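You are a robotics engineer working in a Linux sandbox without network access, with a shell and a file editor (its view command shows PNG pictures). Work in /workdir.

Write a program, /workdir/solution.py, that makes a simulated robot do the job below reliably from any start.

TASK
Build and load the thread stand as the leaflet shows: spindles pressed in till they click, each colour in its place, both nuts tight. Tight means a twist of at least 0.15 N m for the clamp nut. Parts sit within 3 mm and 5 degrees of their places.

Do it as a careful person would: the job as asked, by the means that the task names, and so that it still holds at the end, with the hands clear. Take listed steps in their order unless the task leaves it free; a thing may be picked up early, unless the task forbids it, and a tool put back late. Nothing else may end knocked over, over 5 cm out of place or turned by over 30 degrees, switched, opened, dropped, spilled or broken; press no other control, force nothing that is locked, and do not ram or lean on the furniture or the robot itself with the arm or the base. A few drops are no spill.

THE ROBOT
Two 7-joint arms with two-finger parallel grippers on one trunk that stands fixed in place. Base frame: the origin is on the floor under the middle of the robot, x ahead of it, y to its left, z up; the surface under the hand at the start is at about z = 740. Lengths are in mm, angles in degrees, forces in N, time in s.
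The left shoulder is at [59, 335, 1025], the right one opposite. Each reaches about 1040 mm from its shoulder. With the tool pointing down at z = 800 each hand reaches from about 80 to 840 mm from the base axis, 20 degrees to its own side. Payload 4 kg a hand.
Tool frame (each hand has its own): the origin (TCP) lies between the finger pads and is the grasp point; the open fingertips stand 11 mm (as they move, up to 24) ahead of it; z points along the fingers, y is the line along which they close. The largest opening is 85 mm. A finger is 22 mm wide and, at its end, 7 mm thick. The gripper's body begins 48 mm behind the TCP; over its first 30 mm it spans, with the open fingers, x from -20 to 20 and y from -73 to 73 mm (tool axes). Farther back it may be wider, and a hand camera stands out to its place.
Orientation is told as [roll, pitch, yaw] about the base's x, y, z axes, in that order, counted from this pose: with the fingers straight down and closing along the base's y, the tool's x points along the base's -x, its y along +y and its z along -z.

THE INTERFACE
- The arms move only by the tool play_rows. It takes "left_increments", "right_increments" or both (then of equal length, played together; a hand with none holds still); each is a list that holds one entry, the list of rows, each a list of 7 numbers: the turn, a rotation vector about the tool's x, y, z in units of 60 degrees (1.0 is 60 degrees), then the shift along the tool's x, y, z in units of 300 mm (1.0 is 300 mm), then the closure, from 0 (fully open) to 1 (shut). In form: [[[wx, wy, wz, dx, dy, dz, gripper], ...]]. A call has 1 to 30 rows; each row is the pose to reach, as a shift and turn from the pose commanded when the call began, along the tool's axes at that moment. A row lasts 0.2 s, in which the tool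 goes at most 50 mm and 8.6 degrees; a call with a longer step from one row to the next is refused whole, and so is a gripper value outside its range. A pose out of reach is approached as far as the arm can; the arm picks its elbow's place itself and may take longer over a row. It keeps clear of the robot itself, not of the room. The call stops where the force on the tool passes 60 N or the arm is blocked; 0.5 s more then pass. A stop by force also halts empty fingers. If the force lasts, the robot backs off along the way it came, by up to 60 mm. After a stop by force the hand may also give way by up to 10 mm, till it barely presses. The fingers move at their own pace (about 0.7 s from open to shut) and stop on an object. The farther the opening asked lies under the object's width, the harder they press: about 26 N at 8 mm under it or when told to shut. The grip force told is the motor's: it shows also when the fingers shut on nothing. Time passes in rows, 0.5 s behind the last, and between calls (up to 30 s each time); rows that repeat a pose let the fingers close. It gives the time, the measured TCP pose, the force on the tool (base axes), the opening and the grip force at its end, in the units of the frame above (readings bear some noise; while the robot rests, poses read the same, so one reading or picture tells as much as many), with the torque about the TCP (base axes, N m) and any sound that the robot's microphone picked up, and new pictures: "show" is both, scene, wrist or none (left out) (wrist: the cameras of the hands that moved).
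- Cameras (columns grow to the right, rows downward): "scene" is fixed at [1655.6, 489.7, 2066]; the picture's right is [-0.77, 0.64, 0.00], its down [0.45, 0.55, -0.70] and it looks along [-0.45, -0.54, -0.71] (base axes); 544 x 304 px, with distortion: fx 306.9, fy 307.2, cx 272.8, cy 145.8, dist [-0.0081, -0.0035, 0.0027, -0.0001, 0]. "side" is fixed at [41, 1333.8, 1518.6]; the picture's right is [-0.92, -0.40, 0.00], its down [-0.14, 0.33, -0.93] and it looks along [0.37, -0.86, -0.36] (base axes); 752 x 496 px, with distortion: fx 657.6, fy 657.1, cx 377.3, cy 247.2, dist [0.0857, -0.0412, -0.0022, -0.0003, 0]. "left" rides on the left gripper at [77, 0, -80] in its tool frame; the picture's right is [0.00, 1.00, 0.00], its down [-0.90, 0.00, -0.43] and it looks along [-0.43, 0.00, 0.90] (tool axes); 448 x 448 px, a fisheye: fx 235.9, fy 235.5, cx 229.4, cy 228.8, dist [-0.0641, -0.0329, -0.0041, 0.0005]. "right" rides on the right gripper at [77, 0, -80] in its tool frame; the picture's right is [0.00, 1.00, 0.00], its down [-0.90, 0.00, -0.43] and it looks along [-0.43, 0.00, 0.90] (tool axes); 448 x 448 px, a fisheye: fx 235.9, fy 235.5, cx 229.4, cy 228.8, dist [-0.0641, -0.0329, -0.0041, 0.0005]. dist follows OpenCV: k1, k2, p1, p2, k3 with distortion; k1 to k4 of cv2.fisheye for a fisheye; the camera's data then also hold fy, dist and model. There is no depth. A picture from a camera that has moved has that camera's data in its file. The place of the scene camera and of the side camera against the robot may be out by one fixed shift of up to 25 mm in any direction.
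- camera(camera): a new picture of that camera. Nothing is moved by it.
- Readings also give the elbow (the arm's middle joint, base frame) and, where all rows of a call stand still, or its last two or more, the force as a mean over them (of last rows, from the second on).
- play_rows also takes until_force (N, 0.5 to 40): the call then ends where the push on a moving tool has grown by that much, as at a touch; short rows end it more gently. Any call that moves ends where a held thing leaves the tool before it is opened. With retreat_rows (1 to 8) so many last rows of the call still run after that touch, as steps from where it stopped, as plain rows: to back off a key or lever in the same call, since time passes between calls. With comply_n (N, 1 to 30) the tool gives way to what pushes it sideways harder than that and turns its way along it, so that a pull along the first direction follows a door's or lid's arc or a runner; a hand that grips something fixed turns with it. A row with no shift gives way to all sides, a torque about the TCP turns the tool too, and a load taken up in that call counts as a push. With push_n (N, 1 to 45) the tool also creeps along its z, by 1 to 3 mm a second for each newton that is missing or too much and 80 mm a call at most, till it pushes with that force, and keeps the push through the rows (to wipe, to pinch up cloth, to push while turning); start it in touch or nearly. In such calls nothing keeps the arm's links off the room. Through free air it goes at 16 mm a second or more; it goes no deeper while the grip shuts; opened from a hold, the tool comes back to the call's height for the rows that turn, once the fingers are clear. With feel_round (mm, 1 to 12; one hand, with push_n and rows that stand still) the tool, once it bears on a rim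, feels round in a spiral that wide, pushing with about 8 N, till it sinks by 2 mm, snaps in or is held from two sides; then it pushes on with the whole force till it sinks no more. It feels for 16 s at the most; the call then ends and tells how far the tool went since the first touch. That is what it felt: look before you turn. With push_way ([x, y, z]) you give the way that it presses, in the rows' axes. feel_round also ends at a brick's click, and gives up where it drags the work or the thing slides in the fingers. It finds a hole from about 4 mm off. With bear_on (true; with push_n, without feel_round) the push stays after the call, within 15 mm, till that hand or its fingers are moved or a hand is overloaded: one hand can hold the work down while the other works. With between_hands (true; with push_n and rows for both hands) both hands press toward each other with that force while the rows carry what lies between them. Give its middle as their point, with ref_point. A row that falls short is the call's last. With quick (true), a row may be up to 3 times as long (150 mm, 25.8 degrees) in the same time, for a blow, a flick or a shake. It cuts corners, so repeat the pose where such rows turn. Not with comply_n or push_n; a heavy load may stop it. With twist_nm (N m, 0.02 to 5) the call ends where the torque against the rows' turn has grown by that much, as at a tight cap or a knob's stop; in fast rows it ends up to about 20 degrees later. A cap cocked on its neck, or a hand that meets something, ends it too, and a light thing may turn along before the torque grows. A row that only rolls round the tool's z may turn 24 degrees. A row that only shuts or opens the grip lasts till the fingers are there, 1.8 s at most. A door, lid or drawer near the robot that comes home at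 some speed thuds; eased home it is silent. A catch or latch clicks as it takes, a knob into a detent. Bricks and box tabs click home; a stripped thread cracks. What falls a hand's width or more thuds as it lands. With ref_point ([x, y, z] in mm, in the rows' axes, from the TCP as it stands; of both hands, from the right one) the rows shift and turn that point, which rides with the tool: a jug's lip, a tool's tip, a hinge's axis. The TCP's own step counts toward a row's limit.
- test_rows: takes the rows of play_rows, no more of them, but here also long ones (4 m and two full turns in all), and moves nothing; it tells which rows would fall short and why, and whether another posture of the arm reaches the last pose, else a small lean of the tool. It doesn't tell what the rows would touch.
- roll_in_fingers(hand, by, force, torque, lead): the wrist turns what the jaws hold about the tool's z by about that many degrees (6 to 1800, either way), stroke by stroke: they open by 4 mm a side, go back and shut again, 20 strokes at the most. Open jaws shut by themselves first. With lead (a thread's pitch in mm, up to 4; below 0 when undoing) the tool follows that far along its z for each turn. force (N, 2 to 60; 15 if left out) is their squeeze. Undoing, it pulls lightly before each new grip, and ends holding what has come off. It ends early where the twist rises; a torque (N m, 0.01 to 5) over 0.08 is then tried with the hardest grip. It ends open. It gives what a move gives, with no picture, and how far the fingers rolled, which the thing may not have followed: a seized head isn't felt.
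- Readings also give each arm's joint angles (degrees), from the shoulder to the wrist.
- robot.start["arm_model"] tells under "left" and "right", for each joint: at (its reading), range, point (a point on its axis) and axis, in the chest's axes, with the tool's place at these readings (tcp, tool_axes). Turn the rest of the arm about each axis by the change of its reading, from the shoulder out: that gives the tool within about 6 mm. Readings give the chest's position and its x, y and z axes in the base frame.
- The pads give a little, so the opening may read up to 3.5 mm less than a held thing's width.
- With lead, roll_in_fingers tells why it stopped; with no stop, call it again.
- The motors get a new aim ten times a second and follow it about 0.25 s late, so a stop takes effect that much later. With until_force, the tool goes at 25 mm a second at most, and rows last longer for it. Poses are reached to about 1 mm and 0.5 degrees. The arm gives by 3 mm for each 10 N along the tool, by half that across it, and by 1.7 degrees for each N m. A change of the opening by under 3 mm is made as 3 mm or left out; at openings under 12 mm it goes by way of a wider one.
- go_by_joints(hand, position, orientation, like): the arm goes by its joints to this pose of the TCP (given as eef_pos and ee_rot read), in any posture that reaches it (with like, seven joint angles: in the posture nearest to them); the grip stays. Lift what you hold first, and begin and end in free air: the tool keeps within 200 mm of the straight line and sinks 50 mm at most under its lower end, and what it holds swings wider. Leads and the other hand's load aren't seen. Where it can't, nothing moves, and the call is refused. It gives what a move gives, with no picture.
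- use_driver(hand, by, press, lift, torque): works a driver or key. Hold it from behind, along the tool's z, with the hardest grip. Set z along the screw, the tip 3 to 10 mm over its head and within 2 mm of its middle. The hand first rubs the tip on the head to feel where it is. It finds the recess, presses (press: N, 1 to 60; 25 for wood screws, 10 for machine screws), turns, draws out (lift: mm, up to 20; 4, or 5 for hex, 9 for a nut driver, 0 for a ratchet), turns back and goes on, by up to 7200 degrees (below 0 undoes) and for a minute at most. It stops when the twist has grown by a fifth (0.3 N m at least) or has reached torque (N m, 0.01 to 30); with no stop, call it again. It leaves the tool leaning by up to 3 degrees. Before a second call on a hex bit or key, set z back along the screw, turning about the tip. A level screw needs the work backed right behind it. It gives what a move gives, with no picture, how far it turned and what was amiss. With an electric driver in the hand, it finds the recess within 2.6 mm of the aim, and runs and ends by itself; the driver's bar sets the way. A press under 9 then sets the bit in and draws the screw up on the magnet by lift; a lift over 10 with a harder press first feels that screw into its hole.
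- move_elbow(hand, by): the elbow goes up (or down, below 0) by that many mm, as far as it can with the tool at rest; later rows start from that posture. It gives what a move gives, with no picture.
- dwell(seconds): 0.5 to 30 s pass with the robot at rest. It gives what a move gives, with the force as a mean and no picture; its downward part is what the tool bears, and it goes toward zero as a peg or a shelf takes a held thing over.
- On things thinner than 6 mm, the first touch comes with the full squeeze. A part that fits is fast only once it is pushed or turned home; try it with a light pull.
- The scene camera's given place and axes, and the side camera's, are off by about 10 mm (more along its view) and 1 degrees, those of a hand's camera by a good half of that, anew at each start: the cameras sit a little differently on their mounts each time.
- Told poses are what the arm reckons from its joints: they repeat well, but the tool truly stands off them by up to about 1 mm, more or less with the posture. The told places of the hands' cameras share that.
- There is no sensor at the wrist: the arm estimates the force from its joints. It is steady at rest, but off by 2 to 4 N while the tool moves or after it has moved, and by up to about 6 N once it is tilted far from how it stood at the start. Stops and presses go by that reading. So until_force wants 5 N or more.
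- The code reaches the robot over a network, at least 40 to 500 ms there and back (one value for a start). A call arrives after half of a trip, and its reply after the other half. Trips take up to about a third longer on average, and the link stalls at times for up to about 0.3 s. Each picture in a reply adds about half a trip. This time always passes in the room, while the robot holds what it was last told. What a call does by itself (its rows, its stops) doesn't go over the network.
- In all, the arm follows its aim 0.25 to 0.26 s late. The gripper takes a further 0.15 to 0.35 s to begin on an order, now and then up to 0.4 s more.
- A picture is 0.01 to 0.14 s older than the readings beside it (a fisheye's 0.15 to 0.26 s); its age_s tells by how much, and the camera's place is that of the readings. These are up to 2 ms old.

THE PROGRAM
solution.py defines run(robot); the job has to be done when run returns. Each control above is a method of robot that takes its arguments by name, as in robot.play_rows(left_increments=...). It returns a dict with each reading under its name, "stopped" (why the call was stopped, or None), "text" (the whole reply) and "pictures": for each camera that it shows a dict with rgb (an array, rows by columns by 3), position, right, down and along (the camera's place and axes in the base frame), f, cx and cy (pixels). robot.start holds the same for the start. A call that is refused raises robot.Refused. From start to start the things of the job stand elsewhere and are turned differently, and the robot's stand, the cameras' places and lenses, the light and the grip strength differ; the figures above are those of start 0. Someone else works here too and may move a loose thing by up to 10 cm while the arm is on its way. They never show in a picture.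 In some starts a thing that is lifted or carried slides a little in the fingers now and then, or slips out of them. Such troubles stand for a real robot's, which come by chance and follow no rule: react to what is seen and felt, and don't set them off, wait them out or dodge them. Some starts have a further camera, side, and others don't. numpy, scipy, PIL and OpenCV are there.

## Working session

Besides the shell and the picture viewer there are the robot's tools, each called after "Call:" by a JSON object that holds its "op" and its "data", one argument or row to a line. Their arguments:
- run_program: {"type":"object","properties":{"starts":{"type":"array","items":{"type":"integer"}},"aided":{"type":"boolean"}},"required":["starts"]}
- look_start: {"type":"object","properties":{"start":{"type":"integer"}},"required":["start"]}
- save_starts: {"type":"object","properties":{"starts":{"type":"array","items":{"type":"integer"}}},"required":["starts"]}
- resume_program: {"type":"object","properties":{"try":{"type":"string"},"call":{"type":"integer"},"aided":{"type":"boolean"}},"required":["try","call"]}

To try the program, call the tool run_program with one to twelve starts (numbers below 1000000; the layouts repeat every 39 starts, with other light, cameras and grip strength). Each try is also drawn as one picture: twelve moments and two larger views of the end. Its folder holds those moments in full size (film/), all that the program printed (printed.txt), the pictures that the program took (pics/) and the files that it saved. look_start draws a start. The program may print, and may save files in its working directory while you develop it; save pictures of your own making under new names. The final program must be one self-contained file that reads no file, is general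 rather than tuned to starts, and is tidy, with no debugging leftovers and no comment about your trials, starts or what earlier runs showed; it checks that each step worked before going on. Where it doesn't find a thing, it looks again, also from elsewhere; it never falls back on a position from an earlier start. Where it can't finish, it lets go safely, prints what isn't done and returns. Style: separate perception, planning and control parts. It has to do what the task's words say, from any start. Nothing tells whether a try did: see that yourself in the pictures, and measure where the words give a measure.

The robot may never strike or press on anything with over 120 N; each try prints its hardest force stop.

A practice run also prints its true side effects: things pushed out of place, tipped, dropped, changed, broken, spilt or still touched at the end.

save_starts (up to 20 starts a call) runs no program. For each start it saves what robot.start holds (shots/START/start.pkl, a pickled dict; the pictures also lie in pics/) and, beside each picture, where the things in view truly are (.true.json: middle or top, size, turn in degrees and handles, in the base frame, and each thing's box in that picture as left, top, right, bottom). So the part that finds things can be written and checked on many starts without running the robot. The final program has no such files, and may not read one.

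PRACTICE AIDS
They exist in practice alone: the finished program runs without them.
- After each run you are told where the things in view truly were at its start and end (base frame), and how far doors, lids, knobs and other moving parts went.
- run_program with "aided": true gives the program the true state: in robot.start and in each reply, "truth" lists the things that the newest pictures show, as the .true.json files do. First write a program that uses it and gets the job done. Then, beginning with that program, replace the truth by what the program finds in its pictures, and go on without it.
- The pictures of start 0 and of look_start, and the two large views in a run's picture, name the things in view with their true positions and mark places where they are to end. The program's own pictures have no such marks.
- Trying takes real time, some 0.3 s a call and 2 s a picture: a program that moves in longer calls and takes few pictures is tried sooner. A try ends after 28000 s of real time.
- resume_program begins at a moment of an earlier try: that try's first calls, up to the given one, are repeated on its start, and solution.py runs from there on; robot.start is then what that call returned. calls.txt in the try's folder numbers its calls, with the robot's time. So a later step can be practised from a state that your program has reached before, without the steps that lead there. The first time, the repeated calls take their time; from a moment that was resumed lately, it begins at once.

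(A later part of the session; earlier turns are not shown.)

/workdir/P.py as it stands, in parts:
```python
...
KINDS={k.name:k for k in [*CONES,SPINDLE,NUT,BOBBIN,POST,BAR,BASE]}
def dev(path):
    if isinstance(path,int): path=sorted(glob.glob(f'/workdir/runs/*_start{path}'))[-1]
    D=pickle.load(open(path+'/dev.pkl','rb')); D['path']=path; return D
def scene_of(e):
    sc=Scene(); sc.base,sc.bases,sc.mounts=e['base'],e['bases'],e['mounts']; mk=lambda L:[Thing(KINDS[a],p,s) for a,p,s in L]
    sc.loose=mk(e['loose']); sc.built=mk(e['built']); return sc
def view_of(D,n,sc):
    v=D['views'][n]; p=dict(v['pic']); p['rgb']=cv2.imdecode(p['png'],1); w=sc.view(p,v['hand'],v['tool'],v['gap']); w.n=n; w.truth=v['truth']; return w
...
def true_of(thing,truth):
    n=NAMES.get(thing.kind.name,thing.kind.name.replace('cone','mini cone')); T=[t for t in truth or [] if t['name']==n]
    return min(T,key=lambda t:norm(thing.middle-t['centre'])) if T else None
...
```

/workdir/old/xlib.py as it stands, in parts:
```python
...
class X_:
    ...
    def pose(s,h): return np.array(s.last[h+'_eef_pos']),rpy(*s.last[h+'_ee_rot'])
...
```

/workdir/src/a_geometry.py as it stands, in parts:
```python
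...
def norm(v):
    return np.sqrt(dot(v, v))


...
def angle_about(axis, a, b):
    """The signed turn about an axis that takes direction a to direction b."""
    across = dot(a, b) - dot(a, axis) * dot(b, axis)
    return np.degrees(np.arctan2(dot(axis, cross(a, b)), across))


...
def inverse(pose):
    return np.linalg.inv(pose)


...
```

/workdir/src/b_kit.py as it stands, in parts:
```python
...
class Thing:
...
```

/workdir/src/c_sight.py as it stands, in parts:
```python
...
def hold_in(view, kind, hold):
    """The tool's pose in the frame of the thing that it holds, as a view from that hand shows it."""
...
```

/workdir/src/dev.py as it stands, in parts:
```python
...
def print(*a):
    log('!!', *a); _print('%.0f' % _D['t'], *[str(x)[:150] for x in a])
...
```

```bash
cd /workdir; export OMP_NUM_THREADS=1; cat > t29.py <<'E'
from P import *
# in-hand fits against the truth, in the tool's frame
for s in sys.argv[1:]:
    D=dev(int(s))
    for e in D['events']:
        if e['name']!='hold': continue
        sc=scene_of(e); v=view_of(D,e['views'][0],sc); k=KINDS[e['kind']]; ex=Thing(k,v.tool@inverse(e['hold'])); tr=true_of(ex,v.truth)
        if int(s)==3 and v.n>110: continue
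        t=time.time(); F=hold_in(v,k,e['hold']); t=time.time()-t; b=max(F[1:],key=lambda f:f.support); R=v.tool[:3,:3]
        d=lambda f:'%5.1f %5.1f %4.0f'%(*((f.middle-ex.middle)@R)[[0,2]],angle_about(R[:,1],ex.pose[:3,2],f.pose[:3,2]))
        print('%2s %3d %-7s'%(s,v.n,k.name.split()[-1]),'true','%5.1f %5.1f %4.0f'%(*((tr['centre']-ex.middle)@R)[[0,2]],tr['tilt']-ex.tilt) if tr and norm(tr['centre']-ex.middle)<60 else ' '*16,'| near',d(F[0]),'%.2f'%F[0].support,'| far',d(b),'%.2f'%b.support,'%.1fs'%t)
E
(timeout 550 python3 t29.py 0 3 5 6 > tmp/a.txt & timeout 550 python3 t29.py 9 12 17 20 > tmp/b.txt; wait); cat tmp/a.txt tmp/b.txt > tmp/hold.txt; wc -l tmp/hold.txt; sort -s -k3,3 tmp/hold.txt | grep -v spindle | cut -c1-92
```

```text
175 tmp/hold.txt
 0 101 bar     true  -1.9  -0.3   -0 | near  -0.5   0.5    0 0.97 | far -24.2 -42.6   27 0.7
 6  96 bar     true  -5.8   6.6   -0 | near   0.3   2.0   -1 0.94 | far -26.0  17.0    1 0.9
 6  97 bar     true  -5.9   7.3   -0 | near   0.3   1.7   -1 0.98 | far  -7.9   9.6    0 1.0
 6 100 bar     true  -5.7   4.0   -0 | near   0.3   1.1   -1 1.00 | far   5.8   1.4   -2 0.9
 9  99 bar     true  -0.1   0.2   -0 | near   0.0   0.1   -0 0.98 | far  -6.0   1.6    0 0.9
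12 108 bar     true  -0.6  -0.4   -0 | near   0.1  -0.6    0 0.88 | far   6.1  33.8    0 0.3
20  81 bar     true  -0.2  -0.4   -0 | near   0.1   0.1    0 0.98 | far  10.0   3.0    1 0.8
 0  69 bobbin  true  -1.6  -0.3    2 | near  -0.9  -0.5   -1 0.91 | far  15.2   6.2   -4 0.7
 3  69 bobbin  true   0.5  -0.8    1 | near   0.4   0.6   -0 0.69 | far  16.9   2.9  -25 0.7
 5  53 bobbin  true  -0.6  -2.1   18 | near  -1.0  -0.6   -0 0.51 | far   1.8  -4.8  -24 0.6
 6  69 bobbin  true   0.7  -0.5    1 | near  -0.7  -0.0   -0 0.71 | far  16.2   3.2   32 0.5
 9  65 bobbin  true   0.5  -0.1   -0 | near   0.5   0.5   -0 0.72 | far  17.4   5.3  -28 0.7
12  78 bobbin  true  -2.8   0.3   -0 | near  -1.2  -0.4    0 0.70 | far  -2.0   1.2   16 0.9
12  81 bobbin  true   0.1  -0.3    2 | near  -0.9  -0.1   -0 0.78 | far   9.8  15.8   -4 0.6
20  54 bobbin  true  -0.4  -0.5   -0 | near  -0.6  -0.4   -0 0.66 | far  15.8   5.8  -20 0.7
 0  77 cone    true   1.0  -0.1   -0 | near   0.3  -0.1    0 0.94 | far  -1.0   1.3    2 0.9
 0  80 cone    true  -0.4  -0.3   -0 | near   0.1  -0.3    0 0.85 | far   0.6  32.4  -25 0.6
 0  83 cone    true  -0.7  -0.1   -0 | near   0.4   0.3   -0 0.88 | far   0.7  33.0  -24 0.5
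 0  86 cone    true  -1.1  -0.5   -0 | near   0.1   0.3   -0 0.91 | far   1.4  34.2  -27 0.5
 0  89 cone    true   0.0   0.1   -0 | near   0.6  -0.5    0 0.87 | far  -0.1  -0.3    3 0.8
 0  92 cone    true   0.3  -0.6   -0 | near   0.7   0.2    0 0.91 | far   2.3  34.5  -25 0.6
 3  72 cone    true  -0.7  -0.3   -0 | near  -0.4   0.3   -0 0.86 | far   7.8  20.6  -32 0.5
 3  75 cone    true  -1.2  -0.2    1 | near  -0.4  -0.3   -0 0.97 | far   8.2   9.3  -22 0.6
 3  78 cone    true  -0.7  -0.3   -0 | near  -0.9   0.1   -1 0.82 | far -15.2  19.2   12 0.6
 3  81 cone    true   0.2   0.5   -0 | near   0.5   0.7   -0 0.95 | far  -0.7  36.1  -24 0.5
 3  84 cone    true  -0.2  -0.3   -0 | near   0.2  -0.1   -0 0.93 | far   3.4  30.0  -25 0.6
 3  87 cone    true  -0.0  -0.5   -0 | near   0.1   0.1    0 0.90 | far   9.4   8.5  -22 0.6
 5  56 cone    true   0.1   1.0   -0 | near   0.1   0.3   -0 0.97 | far   0.6  32.5  -26 0.5
 5  59 cone    true   0.1   0.5   -0 | near   0.1   0.1    0 0.99 | far   1.0  35.1  -26 0.6
 5  67 cone    true   0.8   0.5    0 | near  -0.2  -0.2    1 0.88 | far   0.1  -0.9    3 0.9
 5  70 cone    true  -1.6   3.3   -0 | near  -0.3   0.7    0 0.96 | far   3.8   2.4   17 0.7
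 5  71 cone    true  -2.3   3.2    2 | near  -1.0  -0.2    2 0.71 | far   3.4   6.0   16 0.8
 5  74 cone    true  -1.0   2.2   -0 | near  -0.2   0.2    1 0.94 | far  -2.1   2.7    0 0.9
 5  77 cone    true  -0.1   0.6   -0 | near   0.1   0.2    0 0.98 | far   1.9  28.9  -25 0.5
 5  80 cone    true   0.4   0.4   -0 | near   0.1  -0.3    0 0.91 | far   1.0   0.6    5 0.8
 5  83 cone    true  -1.0   0.1   -0 | near  -0.4   0.0   -0 0.96 | far   4.5  19.9  -25 0.5
 6  72 cone    true  -0.5   0.9   -0 | near   0.5  -0.2    0 0.96 | far  -6.5   5.3    3 0.8
 6  75 cone    true   0.9  -0.5   -0 | near   0.8  -0.0    1 0.90 | far  -2.5   1.8   -1 0.8
 6  78 cone    true  -0.1  -0.1   -0 | near   0.0   0.3   -0 0.93 | far  -0.9  35.5  -26 0.5
 6  81 cone    true   0.4   0.6   -0 | near   0.1   0.6   -0 0.86 | far -11.4  12.9   12 0.7
 6  84 cone    true   0.3  -0.1   -0 | near   0.4   0.2   -0 0.92 | far   0.4   0.2   -0 0.9
 6  87 cone    true  -0.6   0.8   -0 | near   0.1   0.3    1 0.91 | far  -3.5   0.6    3 0.7
 9  68 cone    true   1.0   0.8    1 | near   0.7   1.0   -0 0.93 | far  -0.6  16.4  -33 0.6
 9  71 cone    true  -0.8  -0.1   -0 | near  -0.3  -0.0   -1 0.81 | far -18.6  23.2   28 0.5
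 9  74 cone    true  -0.8  -0.5   -0 | near   0.0   0.4   -0 0.94 | far   3.7  27.6  -29 0.6
 9  77 cone    true -12.8  20.0   32 | near   1.2   1.3   -0 0.24 | far -17.3  23.7  -32 0.6
 9  78 cone    true   7.8  16.0   82 | near   1.0   0.5    1 0.34 | far  14.6   5.6  -28 0.5
 9  84 cone    true   1.0  -0.8   -0 | near   0.4  -0.0   -0 0.94 | far  -7.4   5.3    0 0.8
 9  87 cone    true  -0.9   0.5    1 | near  -0.3   0.8   -1 0.84 | far  -1.5   2.0    0 0.8
 9  90 cone    true   0.4   0.7   -0 | near   0.7   1.1   -0 0.88 | far   0.0   1.9    0 0.9
12  84 cone    true  -0.2  -0.4    1 | near   0.0   0.4   -0 0.92 | far  -1.1   1.6    1 0.9
12  87 cone    true   0.5  -0.1   -0 | near   0.6   0.3   -0 0.90 | far -21.0  20.6   32 0.5
12  90 cone    true   1.1   0.2   -0 | near   0.5   0.8    0 0.95 | far   3.2  30.8  -28 0.5
12  93 cone    true   0.5  -0.5   -0 | near   0.1   0.3    0 0.91 | far   0.1   0.3    0 0.9
12  96 cone    true   1.1  -1.3   -0 | near   0.6   0.8   -0 0.81 | far  -0.5   1.5    4 0.8
12  99 cone    true   1.1   2.8   -0 | near   1.4   2.3   -1 0.85 | far  -5.6   7.9   -0 0.8
20  57 cone    true  -0.6  -0.2   -0 | near  -0.7  -0.2   -0 0.97 | far  -1.8  34.0  -26 0.5
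20  60 cone    true  -0.6   0.1   -0 | near  -0.7  -0.1   -0 0.98 | far   2.0  29.1  -27 0.7
20  63 cone    true  -0.5   0.6   -0 | near  -0.6   0.3   -1 0.89 | far  -1.8   1.6    1 0.9
20  66 cone    true  -0.6   0.5   -0 | near  -0.2   0.7   -1 0.87 | far -11.7  17.2    1 0.6
20  69 cone    true   0.5   0.4   -0 | near  -0.1   0.2   -0 0.90 | far   2.0  27.2  -33 0.6
20  72 cone    true  -1.1   0.2   -0 | near  -1.0  -0.5   -0 0.95 | far  -1.5  36.8  -26 0.5
 0 104 nut     true                  | near  -0.6  -1.0   -0 0.98 | far  -1.3  -0.3   -0 0.9
 0 107 nut     true                  | near  -1.0  -1.0   -0 0.98 | far   1.9  29.8  -23 0.3
 6 103 nut     true                  | near   0.1  -0.1    0 0.97 | far   0.1  -0.1    0 0.9
 6 110 nut     true                  | near   0.0  -0.4    0 0.99 | far  -8.9  14.9   28 0.6
 6 113 nut     true                  | near  -0.3  -0.4   -1 0.96 | far  -2.0   1.8   -4 0.9
 9 102 nut     true                  | near   1.5   0.1   -0 0.96 | far   3.3  -2.4   -4 0.9
 9 105 nut     true                  | near   0.5  -0.0    0 0.95 | far  -0.7   1.8   -7 0.8
 9 108 nut     true                  | near  -0.5  -0.6    0 1.00 | far  -4.1   1.9  -32 1.0
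 9 115 nut     true                  | near  -1.2  -0.8   -1 0.88 | far -22.3  22.9  -24 0.4
12 111 nut     true                  | near   0.3  -0.2    0 0.70 | far -18.4  18.9  -28 0.2
12 114 nut     true                  | near  -1.3  -1.6   -0 0.98 | far  -2.3  -0.4   -4 0.9
20  84 nut     true                  | near  -0.5  -0.6   -0 0.96 | far  -3.3   3.2   -0 0.9
20  91 nut     true                  | near  -0.2  -0.6    1 0.86 | far  -8.5  31.3  -15 0.1
20  98 nut     true                  | near   0.3  -0.7   -0 0.95 | far   0.3  -0.7   -0 0.9
 0  95 post    true  -0.9  -0.4   -0 | near  -0.7  -0.4   -0 0.82 | far  -3.8  31.5  -19 0.5
 0  98 post    true   1.4   0.3   -0 | near   0.7   0.6    0 0.94 | far  -1.1  25.8   -4 0.9
 3  90 post    true   0.4  34.5   12 | near  -2.5  -0.4   -2 0.17 | far  10.3  13.3  -24 0.8
 3  99 post    true  -2.1   0.4    3 | near   0.3   0.2    1 0.71 | far  -2.0  31.2  -11 0.7
 3 100 post    true  -2.9  -8.7    4 | near   0.4   0.1    0 0.36 | far  -9.7  33.2  -11 0.7
 5  86 post    true   0.0   0.8   -0 | near  -0.7  -0.2   -0 0.84 | far  15.8  13.8  -14 0.4
 6  90 post    true  -0.1   0.5   -0 | near   0.4   0.4    0 0.86 | far   0.7  33.6   -8 0.8
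 6  93 post    true   0.9  -0.1   -0 | near  -0.0   0.0   -0 0.87 | far  -8.0  27.1  -28 0.3
 9  93 post    true  -0.6   0.8   -0 | near  -0.3   0.3   -0 0.98 | far   7.2  24.3   -7 0.9
 9  96 post    true   0.4   1.0   -0 | near   0.6   0.4    0 0.90 | far  19.0  -7.2  -19 0.5
12 102 post    true   0.4   1.2   -0 | near   1.6   0.9    1 0.61 | far  10.6  24.1  -17 0.5
12 105 post    true   1.7   1.0   -0 | near  -0.2  -0.2    0 0.69 | far  -2.2  25.9  -22 0.6
20  75 post    true  -2.1   1.0   -0 | near  -0.9   0.4   -1 0.93 | far  10.7  31.5  -11 0.7
20  78 post    true  -0.1   0.3   -0 | near  -0.4  -0.3    0 0.97 | far  -0.8  31.5   -7 0.9
```

```bash
cd /workdir && ls -la . src old/src_014 && wc -l src/*.py && cat build.sh
```

```text
.:
total 404
drwxr-xr-x 11 agent agent  4096 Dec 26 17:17 .
drwxr-xr-x 22 root  root   4096 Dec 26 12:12 ..
drwx------  3 agent agent  4096 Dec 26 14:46 .config
-rw-r--r--  1 agent agent  2622 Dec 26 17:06 P.py
-rw-r--r--  1 agent agent  2359 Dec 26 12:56 ba.py
-rwxr-xr-x  1 agent agent   297 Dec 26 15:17 build.sh
-rw-r--r--  1 agent agent   293 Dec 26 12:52 cal0.pkl
-rw-r--r--  1 agent agent  2618 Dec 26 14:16 cal12.pkl
-rw-r--r--  1 agent agent  4069 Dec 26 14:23 cal12b.pkl
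-rw-r--r--  1 agent agent 88720 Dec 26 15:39 clean.py
-rw-r--r--  1 agent agent  1815 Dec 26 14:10 common.py
-rwxr-xr-x  1 agent agent   604 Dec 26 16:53 lg.sh
-rwxr-xr-x  1 agent agent   400 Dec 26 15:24 mk.sh
-rw-r--r--  1 agent agent 11548 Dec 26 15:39 mock.py
-rw-r--r--  1 agent agent  1528 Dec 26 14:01 mock0.py
-rw-r--r--  1 agent agent  2306 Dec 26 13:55 off.pkl
drwxr-xr-x  4 agent agent  4096 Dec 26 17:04 old
drwxr-xr-x  2 agent agent  4096 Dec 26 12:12 pics
drwxr-xr-x 36 agent agent  4096 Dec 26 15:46 runs
drwxr-xr-x 41 agent agent  4096 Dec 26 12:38 shots
-rw-r--r--  1 agent agent   459 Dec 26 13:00 show.py
-rw-r--r--  1 agent agent 94909 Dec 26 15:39 solution.py
drwxr-xr-x  2 agent agent  4096 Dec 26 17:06 src
drwxr-xr-x  3 agent agent  4096 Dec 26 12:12 start0
-rw-r--r--  1 agent agent  1397 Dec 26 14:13 t1.py
-rw-r--r--  1 agent agent   614 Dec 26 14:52 t10.py
-rw-r--r--  1 agent agent   553 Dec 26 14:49 t11.py
-rw-r--r--  1 agent agent   596 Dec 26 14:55 t12.py
-rw-r--r--  1 agent agent   623 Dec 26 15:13 t13.py
-rw-r--r--  1 agent agent  1374 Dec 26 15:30 t14.py
-rw-r--r--  1 agent agent   402 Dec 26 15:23 t15.py
-rw-r--r--  1 agent agent  1697 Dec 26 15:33 t16.py
-rw-r--r--  1 agent agent   353 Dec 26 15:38 t17.py
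-rw-r--r--  1 agent agent  1068 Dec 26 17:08 t18.py
-rw-r--r--  1 agent agent   720 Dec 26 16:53 t19.py
-rw-r--r--  1 agent agent  1384 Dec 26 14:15 t2.py
-rw-r--r--  1 agent agent   234 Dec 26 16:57 t20.py
-rw-r--r--  1 agent agent   229 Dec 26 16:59 t21.py
-rw-r--r--  1 agent agent   473 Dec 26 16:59 t22.py
-rw-r--r--  1 agent agent   514 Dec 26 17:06 t23.py
-rw-r--r--  1 agent agent  1118 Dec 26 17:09 t24.py
-rw-r--r--  1 agent agent  1101 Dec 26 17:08 t25.py
-rw-r--r--  1 agent agent   889 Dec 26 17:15 t26.py
-rw-r--r--  1 agent agent   901 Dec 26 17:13 t27.py
-rw-r--r--  1 agent agent  1305 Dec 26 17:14 t28.py
-rw-r--r--  1 agent agent   869 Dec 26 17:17 t29.py
-rw-r--r--  1 agent agent  1670 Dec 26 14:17 t3.py
-rw-r--r--  1 agent agent  2082 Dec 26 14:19 t4.py
-rw-r--r--  1 agent agent   566 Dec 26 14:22 t5.py
-rw-r--r--  1 agent agent  2225 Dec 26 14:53 t6.py
-rw-r--r--  1 agent agent   628 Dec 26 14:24 t7.py
-rw-r--r--  1 agent agent   626 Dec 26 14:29 t8.py
-rw-r--r--  1 agent agent   810 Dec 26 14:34 t9.py
drwxr-xr-x 12 agent agent  4096 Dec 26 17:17 tmp
drwxr-xr-x  2 agent agent  4096 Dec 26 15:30 v

old/src_014:
total 124
drwxr-xr-x 2 agent agent  4096 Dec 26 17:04 .
drwxr-xr-x 4 agent agent  4096 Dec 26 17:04 ..
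-rw-r--r-- 1 agent agent  7520 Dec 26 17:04 a_geometry.py
-rw-r--r-- 1 agent agent  2005 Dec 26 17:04 b_hand.py
-rw-r--r-- 1 agent agent  7756 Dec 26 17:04 b_kit.py
-rw-r--r-- 1 agent agent  5781 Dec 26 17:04 c_scene.py
-rw-r--r-- 1 agent agent 21829 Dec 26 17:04 c_sight.py
-rw-r--r-- 1 agent agent 12644 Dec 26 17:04 d_grasp.py
-rw-r--r-- 1 agent agent 12510 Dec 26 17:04 d_motion.py
-rw-r--r-- 1 agent agent  6189 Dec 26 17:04 dev.py
-rw-r--r-- 1 agent agent  5201 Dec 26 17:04 f_arm.py
-rw-r--r-- 1 agent agent 13474 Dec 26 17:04 g_job.py

src:
total 128
drwxr-xr-x  2 agent agent  4096 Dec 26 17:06 .
drwxr-xr-x 11 agent agent  4096 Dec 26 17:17 ..
-rw-r--r--  1 agent agent  7556 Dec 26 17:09 a_geometry.py
-rw-r--r--  1 agent agent  2005 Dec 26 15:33 b_hand.py
-rw-r--r--  1 agent agent  8078 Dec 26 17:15 b_kit.py
-rw-r--r--  1 agent agent  5701 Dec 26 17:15 c_scene.py
-rw-r--r--  1 agent agent 27480 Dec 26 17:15 c_sight.py
-rw-r--r--  1 agent agent 12644 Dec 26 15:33 d_grasp.py
-rw-r--r--  1 agent agent 12510 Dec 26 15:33 d_motion.py
-rw-r--r--  1 agent agent  6189 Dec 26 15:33 dev.py
-rw-r--r--  1 agent agent  5201 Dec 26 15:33 f_arm.py
-rw-r--r--  1 agent agent 13474 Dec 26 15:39 g_job.py
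   215 src/a_geometry.py
    51 src/b_hand.py
   166 src/b_kit.py
   103 src/c_scene.py
   473 src/c_sight.py
   246 src/d_grasp.py
   239 src/d_motion.py
    91 src/dev.py
   113 src/f_arm.py
   295 src/g_job.py
  1992 total
#!/bin/bash
# build.sh [dev]: joins the parts into solution.py
cd /workdir/src; cat a_geometry.py b_hand.py b_kit.py c_sight.py c_scene.py d_motion.py d_grasp.py f_arm.py g_job.py > ../clean.py
cp ../clean.py ../solution.py
for x in "$@"; do cat $x.py >> ../solution.py; done
wc -l ../solution.py
```

```bash
cd /workdir && cat src/a_geometry.py src/b_kit.py
```

```text
"""Builds and loads the thread stand in the order of its leaflet.

Lengths are in mm, angles in degrees, forces in N. A pose is a 4 x 4 matrix, in the robot's base
frame unless its name says otherwise. The file has five parts: geometry, the kit, perception,
planning and control.
"""
import re
from dataclasses import dataclass, field
from functools import cached_property, lru_cache

import cv2
import numpy as np
from scipy import ndimage
from scipy.linalg import block_diag
from scipy.optimize import least_squares
from scipy.spatial.transform import Rotation

# ======================================================================================
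# Geometry
# ======================================================================================

X, Y, UP = np.eye(3)
TOOL_DOWN = np.diag([-1.0, 1.0, -1.0])
HANDS = ("left", "right")


def dot(a, b):
    return np.einsum("...i,...i->...", a, b)


def cross(a, b):
    return a[..., [1, 2, 0]] * b[..., [2, 0, 1]] - a[..., [2, 0, 1]] * b[..., [1, 2, 0]]


def norm(v):
    return np.sqrt(dot(v, v))


def unit(v):
    v = np.asarray(v, float)
    return v / (norm(v)[..., None] + 1e-12)


def angle_between(a, b):
    return np.degrees(np.arccos(np.clip(dot(unit(a), unit(b)), -1, 1)))


def angle_about(axis, a, b):
    """The signed turn about an axis that takes direction a to direction b."""
    across = dot(a, b) - dot(a, axis) * dot(b, axis)
    return np.degrees(np.arctan2(dot(axis, cross(a, b)), across))


def direction(azimuth, tilt=90.0):
    """The unit vector that leans by tilt from the vertical toward the azimuth."""
    a, t = np.radians(azimuth), np.radians(tilt)
    return np.array([np.cos(a) * np.sin(t), np.sin(a) * np.sin(t), np.cos(t)])


def pose_of(position=(0, 0, 0), rotation=np.eye(3)):
    pose = np.eye(4)
    pose[:3, :3], pose[:3, 3] = rotation, position
    return pose


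def turn(axis, degrees=1.0):
    return pose_of(rotation=cv2.Rodrigues(np.radians(axis) * degrees)[0])


def turn_about(point, axis, degrees):
    pose = turn(axis, degrees)
    return shifted(pose, point - pose[:3, :3] @ point)


def turn_vector(rotation):
    return Rotation.from_matrix(rotation[:3, :3]).as_rotvec(degrees=True)


def inverse(pose):
    return np.linalg.inv(pose)


def shifted(pose, by):
    moved = np.array(pose, float)
    moved[..., :3, 3] += by
    return moved


def nudged(pose, change):
    """The pose after a shift (change[:3]) and a turn (change[3:6]) in its own axes."""
    return pose @ shifted(turn(change[3:6]), change[:3])


def apply(pose, points):
    return np.asarray(points, float) @ pose[:3, :3].T + pose[:3, 3]


def axis_pose(origin, axis):
    """A pose with z along the axis and y level."""
    axis = unit(axis)
    y = unit(cross(UP, axis)) if abs(axis[2]) < 0.9999 else unit(cross(axis, X))
    return pose_of(origin, np.stack([cross(y, axis), y, axis], axis=1))


def blend(start, end, share):
    step = turn(turn_vector(inverse(start) @ end), share)
    return shifted(start @ step, share * (end[:3, 3] - start[:3, 3]))


def grid(*axes):
    return np.stack(np.meshgrid(*axes, indexing="ij"), axis=-1).reshape(-1, len(axes)).astype(float)


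def spread(low, high, spacing):
    """Evenly spaced values from low to high, at most that far apart."""
    return np.linspace(low, high, int(np.ceil(abs(high - low) / spacing)) + 1)


def ramp(value, none, full):
    """Rises from 0 to 1 as the value goes from none to full."""
    return np.clip((value - none) / (full - none), 0, 1)


def circle(count):
    angles = 2 * np.pi * np.arange(count) / count
    return np.stack([np.cos(angles), np.sin(angles), 0 * angles], axis=1)


@dataclass
class Solid:
    """A box, or a round body about its own z, given by its middle and its half sizes.

    A round body has a radius at either end; rays meet it as if both were the greater one.
    """
    pose: np.ndarray
    half: np.ndarray
    radii: tuple = ()

    def moved(self, pose):
        return Solid(pose @ self.pose, self.half, self.radii)

    def corners(self):
        return apply(self.pose, grid((-1, 1), (-1, 1), (-1, 1)) * self.half)

    def vertices(self):
        if not self.radii:
            return self.corners()
        rings = [radius * circle(32) + end * self.half[2] * UP for radius, end in zip(self.radii, (-1, 1))]
        return apply(self.pose, np.vstack(rings))

    def skin(self, spacing):
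        """Points all over the surface."""
        x, y, z = (spread(-half, half, spacing) for half in self.half)
        if self.radii:
            rings = list(zip(np.linspace(*self.radii, len(z)), z))
            rings += [(r, h) for rim, h in (rings[0], rings[-1]) for r in spread(0, rim, spacing)[:-1]]
            points = np.vstack([r * circle(int(6.3 * r / spacing) + 1) + h * UP for r, h in rings])
        else:
            points = grid(x, y, z)
            points = points[np.isclose(np.abs(points), self.half).any(1)]
        return apply(self.pose, points)

    def entry(self, origins, ways, grow=0.0):
        """After how many of its ways each ray meets the solid; infinite where it misses."""
        start = (origins - self.pose[:3, 3]) @ self.pose[:3, :3]
        way = ways @ self.pose[:3, :3] + 1e-7
        half = self.half + grow
        one, other = (-half - start) / way, (half - start) / way
        enter, leave = np.minimum(one, other).max(-1), np.maximum(one, other).min(-1)
        if self.radii:
            start, way = start[..., :2], way[..., :2]
            nearest = -dot(start, way) / dot(way, way)
            room = (half[0] ** 2 - dot(start, start)) / dot(way, way) + nearest ** 2
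            chord = np.sqrt(np.maximum(room, 0))
            enter, leave = np.maximum(enter, nearest - chord), np.minimum(leave, nearest + chord)
        return np.where((enter < leave) & (leave > 0), enter, np.inf)


def box(x, y, z):
    """A box between the given bounds on each axis."""
    bounds = np.array([x, y, z], float)
    return Solid(pose_of(bounds.mean(1)), np.ptp(bounds, axis=1) / 2)


def cylinder(radius, z, x=0.0, y=0.0, top_radius=None):
    radii = (radius, radius if top_radius is None else top_radius)
    return Solid(pose_of((x, y, np.mean(z))), np.array([max(radii), max(radii), np.ptp(z) / 2]), radii)


def beam(start, end, width, thickness):
    """A box from one point to another in the y-z plane, so wide along x."""
    along = unit(np.subtract(end, start))
    pose = pose_of(np.add(start, end) / 2, np.stack([X, cross(along, X), along], axis=1))
    return Solid(pose, np.array([width, thickness, norm(np.subtract(end, start))]) / 2)


def near_line(solids, start, end, reach):
    """Those of the solids that may come within reach of the line from start to end."""
    middles = np.reshape([solid.pose[:3, 3] for solid in solids], (-1, 3)) - start
    along = np.clip(middles @ unit(end - start), 0, norm(end - start))
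    apart = norm(middles - np.outer(along, unit(end - start)))
    return [solid for solid, distance in zip(solids, apart) if distance < reach + np.linalg.norm(solid.half)]


def height_under(solids, points):
    """The height at which something that sinks from each of the points first meets one of the solids."""
    return points[..., 2] - np.min([solid.entry(points, -UP) for solid in solids], axis=0)


def hidden(solids, eye, points, grow=0.0):
    """Which of the points lie behind one of the solids, seen from the eye."""
    ways, covered = points - eye, np.zeros(points.shape[:-1], bool)
    for solid in solids:
        covered |= solid.entry(eye, ways, grow) < 1
    return covered


TABLE, MAT_TOP, BASE_TOP = 740.0, 752.0, 770.0
LOOSE_TOP, POST_TOP = 830.0, 940.0      # no loose part and no post reaches higher
TINTS = {"red": (0.55, 0.23, 0.22), "yellow": (0.47, 0.40, 0.13), "blue": (0.23, 0.29, 0.48),
         "green": (0.27, 0.46, 0.27), "purple": (0.34, 0.24, 0.42), "teal": (0.19, 0.41, 0.40)}
LOOKS = [*TINTS, "dark", "pale"]


@dataclass(eq=False)
class Grip:
    """A way to hold a kind: the pads close along the y of a frame and bear on a stretch of its z."""
    width: float
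    span: tuple
    frame: np.ndarray = field(default_factory=pose_of)
    cost: float = 0.0


@dataclass(eq=False)
class Kind:
    """What a kind of thing is like. Its own z points up when it is in its place."""
    name: str
    look: str
    solids: list
    openings: list = ()             # flat solids that show dark from the side of their z
    faces: list = ()                # other flat solids whose edges show from the side of their z
    extras: list = ()               # solids that take up room but are no part of its outline
    tilts: tuple = (0,)             # the leans in which it rests on a level face
    propped: tuple = ()             # the leans in which it rests across an edge
    plugged: float = 0.0            # up to which height of its own it goes into a hole
    twins: int = 0                  # how many turns about its z look alike; 0 for a round thing
    reversible: bool = False        # whether it is the same upside down
    grips: tuple = ()               # those without a cost will do for fitting it, the others only for shifting it
    set_down: tuple = ((0, 0),)     # pairs of a lean in which it may be let go and the one in which it then rests

    @cached_property
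    def vertices(self):
        return np.vstack([solid.vertices() for solid in self.solids])

    @cached_property
    def middle(self):
        return (self.vertices.min(0) + self.vertices.max(0)) / 2

    @cached_property
    def size(self):
        return norm(np.ptp(self.vertices, axis=0))

    @property
    def is_long(self):
        return self.size > 100

    @cached_property
    def skin(self):
        return skin_of([*self.solids, *self.extras], 5.0)

    @cached_property
    def symmetries(self):
        """The motions, in its own frame, after which it looks the same."""
        turns = [turn(UP, angle) for angle in np.arange(0, 360, 360 / (self.twins or 36))]
        flips = [turn_about(self.middle, Y, angle) for angle in (0, 180)[:1 + self.reversible]]
        return np.array([flip @ spin for flip in flips for spin in turns])


@dataclass(eq=False)
class Thing:
    kind: Kind
    pose: np.ndarray
    support: float = 0.0            # the share of its outline that the pictures bear out
    views: list = ()                # the pictures that show it where it is

    @property
    def solids(self):
        return [solid.moved(self.pose) for solid in (*self.kind.solids, *self.kind.extras)]

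    @property
    def middle(self):
        return apply(self.pose, self.kind.middle)

    @property
    def tilt(self):
        return angle_between(self.pose[:3, 2], UP)

    def like(self, pose):
        """Of the poses that look the same as its own, the one that is turned most like the given one."""
        twins = self.pose @ self.kind.symmetries
        twin = twins[np.argmax((twins[:, :3, :3] * pose[:3, :3]).sum((1, 2)))]
        return twin if self.kind.twins else twin @ turn(UP, angle_about(twin[:3, 2], twin[:3, 1], pose[:3, 1]))


def opening(radius, z, x=0.0, y=0.0, facing=1):
    return cylinder(radius, (0, 0)).moved(shifted(turn(X, 90 - 90 * facing), (x, y, z)))


def cone(colour):
    solids = [cylinder(22.2, (0, 3)), cylinder(21.4, (3, 55), top_radius=18.3),
              cylinder(18.3, (55, 63), top_radius=12), cylinder(10.8, (63, 68))]
    return Kind(f"{colour} cone", "pale" if colour == "white" else colour, solids,
                [opening(7, 68), opening(7, 0, facing=-1)], tilts=(0, 94, 180), propped=(70, 115),
                grips=CONE_GRIPS, set_down=((0, 0), (94, 94)))


def ring(name, look, radius, bore):
    return Kind(name, look, [cylinder(radius, (0, 12))], [opening(bore, 12), opening(bore, 0, facing=-1)],
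                tilts=(0, 90), propped=(42,), reversible=True, set_down=((0, 0), (20, 0), (35, 0), (90, 90)),
                grips=[Grip(2 * radius, (0, 12)), Grip(12, (0, radius), shifted(ALONG_AXIS, 6 * UP), cost=3)])


# Places on the base, as the leaflet shows them: x toward its back row, y toward hole 1.
HOLES = grid((40, -40), (72, 0, -72), (0,))
THREADS = ("red", "yellow", "blue", "green", "white", "purple")
SOCKETS = grid((0,), (128, -128), (-14,))
SEAT = np.array([-58.0, -128.0, -6.0])
FLANGE, SHOULDER, BAR_THICKNESS = 4.0, 150.0, 8.0

ALONG_AXIS = turn(X, 90)
CONE_GRIPS = [Grip(38.5, (30, 55))]
CONES = [cone(colour) for colour in THREADS]
BOBBIN, NUT = ring("bobbin", "pale", 10.4, 3.3), ring("nut", "dark", 13.0, 3.2)
SPINDLE = Kind("spindle", "dark",
               [cylinder(3.85, (-10.6, 0)), cylinder(16.8, (0, FLANGE)), cylinder(6.45, (FLANGE, 39)),
                cylinder(6.45, (39, 48), top_radius=3.8)],
               tilts=(0, 39, 106), propped=(86, 121), set_down=((39, 39), (106, 106)),
               grips=[Grip(12.9, (FLANGE, 39)), Grip(34, (0, FLANGE), cost=3),
                      Grip(FLANGE, (9, 17), shifted(ALONG_AXIS, FLANGE / 2 * UP), cost=4)])
POST_FACE = box((-7, 7), (0, SHOULDER), (7, 7)).moved(turn(X, 90))
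POST = Kind("post", "pale", [box((-7, 7), (-7, 7), (0, SHOULDER)), cylinder(3, (SHOULDER, 169))],
            faces=[POST_FACE.moved(turn(UP, angle)) for angle in (0, 90, 180, 270)],
            tilts=(0, 90), plugged=29, twins=4, set_down=((0, 0), (90, 90)),
            grips=[Grip(14, (100, SHOULDER)), Grip(14, (50, 100), cost=3), Grip(14, (0, 50), cost=5)])
BAR = Kind("guide bar", "teal", [box((-142, 142), (-11, 11), (0, BAR_THICKNESS))],
           both_sides([opening(4, BAR_THICKNESS, x=128)]), [box((-142, 142), (-11, 11), (BAR_THICKNESS,) * 2)],
           extras=[box((x - 6.5, x + 6.5), (-46, 46), (2, BAR_THICKNESS)) for x in (-72, 0, 72)],
           twins=2, grips=[Grip(22, (0, BAR_THICKNESS), pose_of(36 * X))])
BASE = Kind("base", "teal",
            [box((-75, 75), (-110, 110), (-14, 0)), *both_sides([box((-22, 22), (112, 144), (-14, 15))])],
            [opening(4, 0, x, y) for x, y, _ in HOLES] + both_sides([box((-7.3, 7.3), (120.7, 135.3), (15, 15))]),
            extras=[box((-75, 75), (-145, 145), (-18, -14)), cylinder(14, (-14, SEAT[2]), *SEAT[:2]),
                    cylinder(2.5, (SEAT[2], SEAT[2] + 13), *SEAT[:2])], twins=2)

# The base is of one piece with its mat and the mat's fixtures. These are given in the base's own frame.
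MAT = box((-214.5, 309.5), (-430, 430), (-30, -18))
LETTERING = box((-210, -100), (-142, 142), (-19, -18))
RACK = box((-103, 5), (-352.5, -177.5), (-18, -4.5))
HOLDER = box((45, 85), (-330, -210), (-18, 8))
BAR_RESTS = [box((-168, -138), (y - 5, y + 5), (-18, -8)) for y in (-100, 100)]
LEAFLET = [beam((0, foot, -17), (0, 280, 245), 424, 4).moved(shifted(turn(UP, -90), 215 * Y)) for foot in (129, 330)]
FIXTURES = [*BASE.solids, *BASE.extras, MAT, RACK, HOLDER, *BAR_RESTS, *LEAFLET]
STORES = [(POST, pose_of((65, -230, -18))), (POST, pose_of((65, -310, -18))),
          (BAR, shifted(turn(UP, 90), (-153, 0, -8)))]


@dataclass
class Step:
    """One part to be fitted, and its pose on the base."""
    name: str
    kind: Kind
    place: np.ndarray


SIDES = list(zip(HANDS, SOCKETS))
STEPS = [*(Step(f"spindle {number}", SPINDLE, pose_of(hole)) for number, hole in enumerate(HOLES, 1)),
         Step("the bobbin", BOBBIN, pose_of(SEAT)),
         *(Step(f"the {kind.name}", kind, pose_of(hole + FLANGE * UP)) for kind, hole in zip(CONES, HOLES)),
         *(Step(f"the {side} post", POST, pose_of(socket)) for side, socket in SIDES),
         Step("the guide bar", BAR, shifted(turn(UP, 90), SOCKETS.mean(0) + SHOULDER * UP)),
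         *(Step(f"the {side} nut", NUT, pose_of(socket + (SHOULDER + BAR_THICKNESS) * UP)) for side, socket in SIDES)]
```

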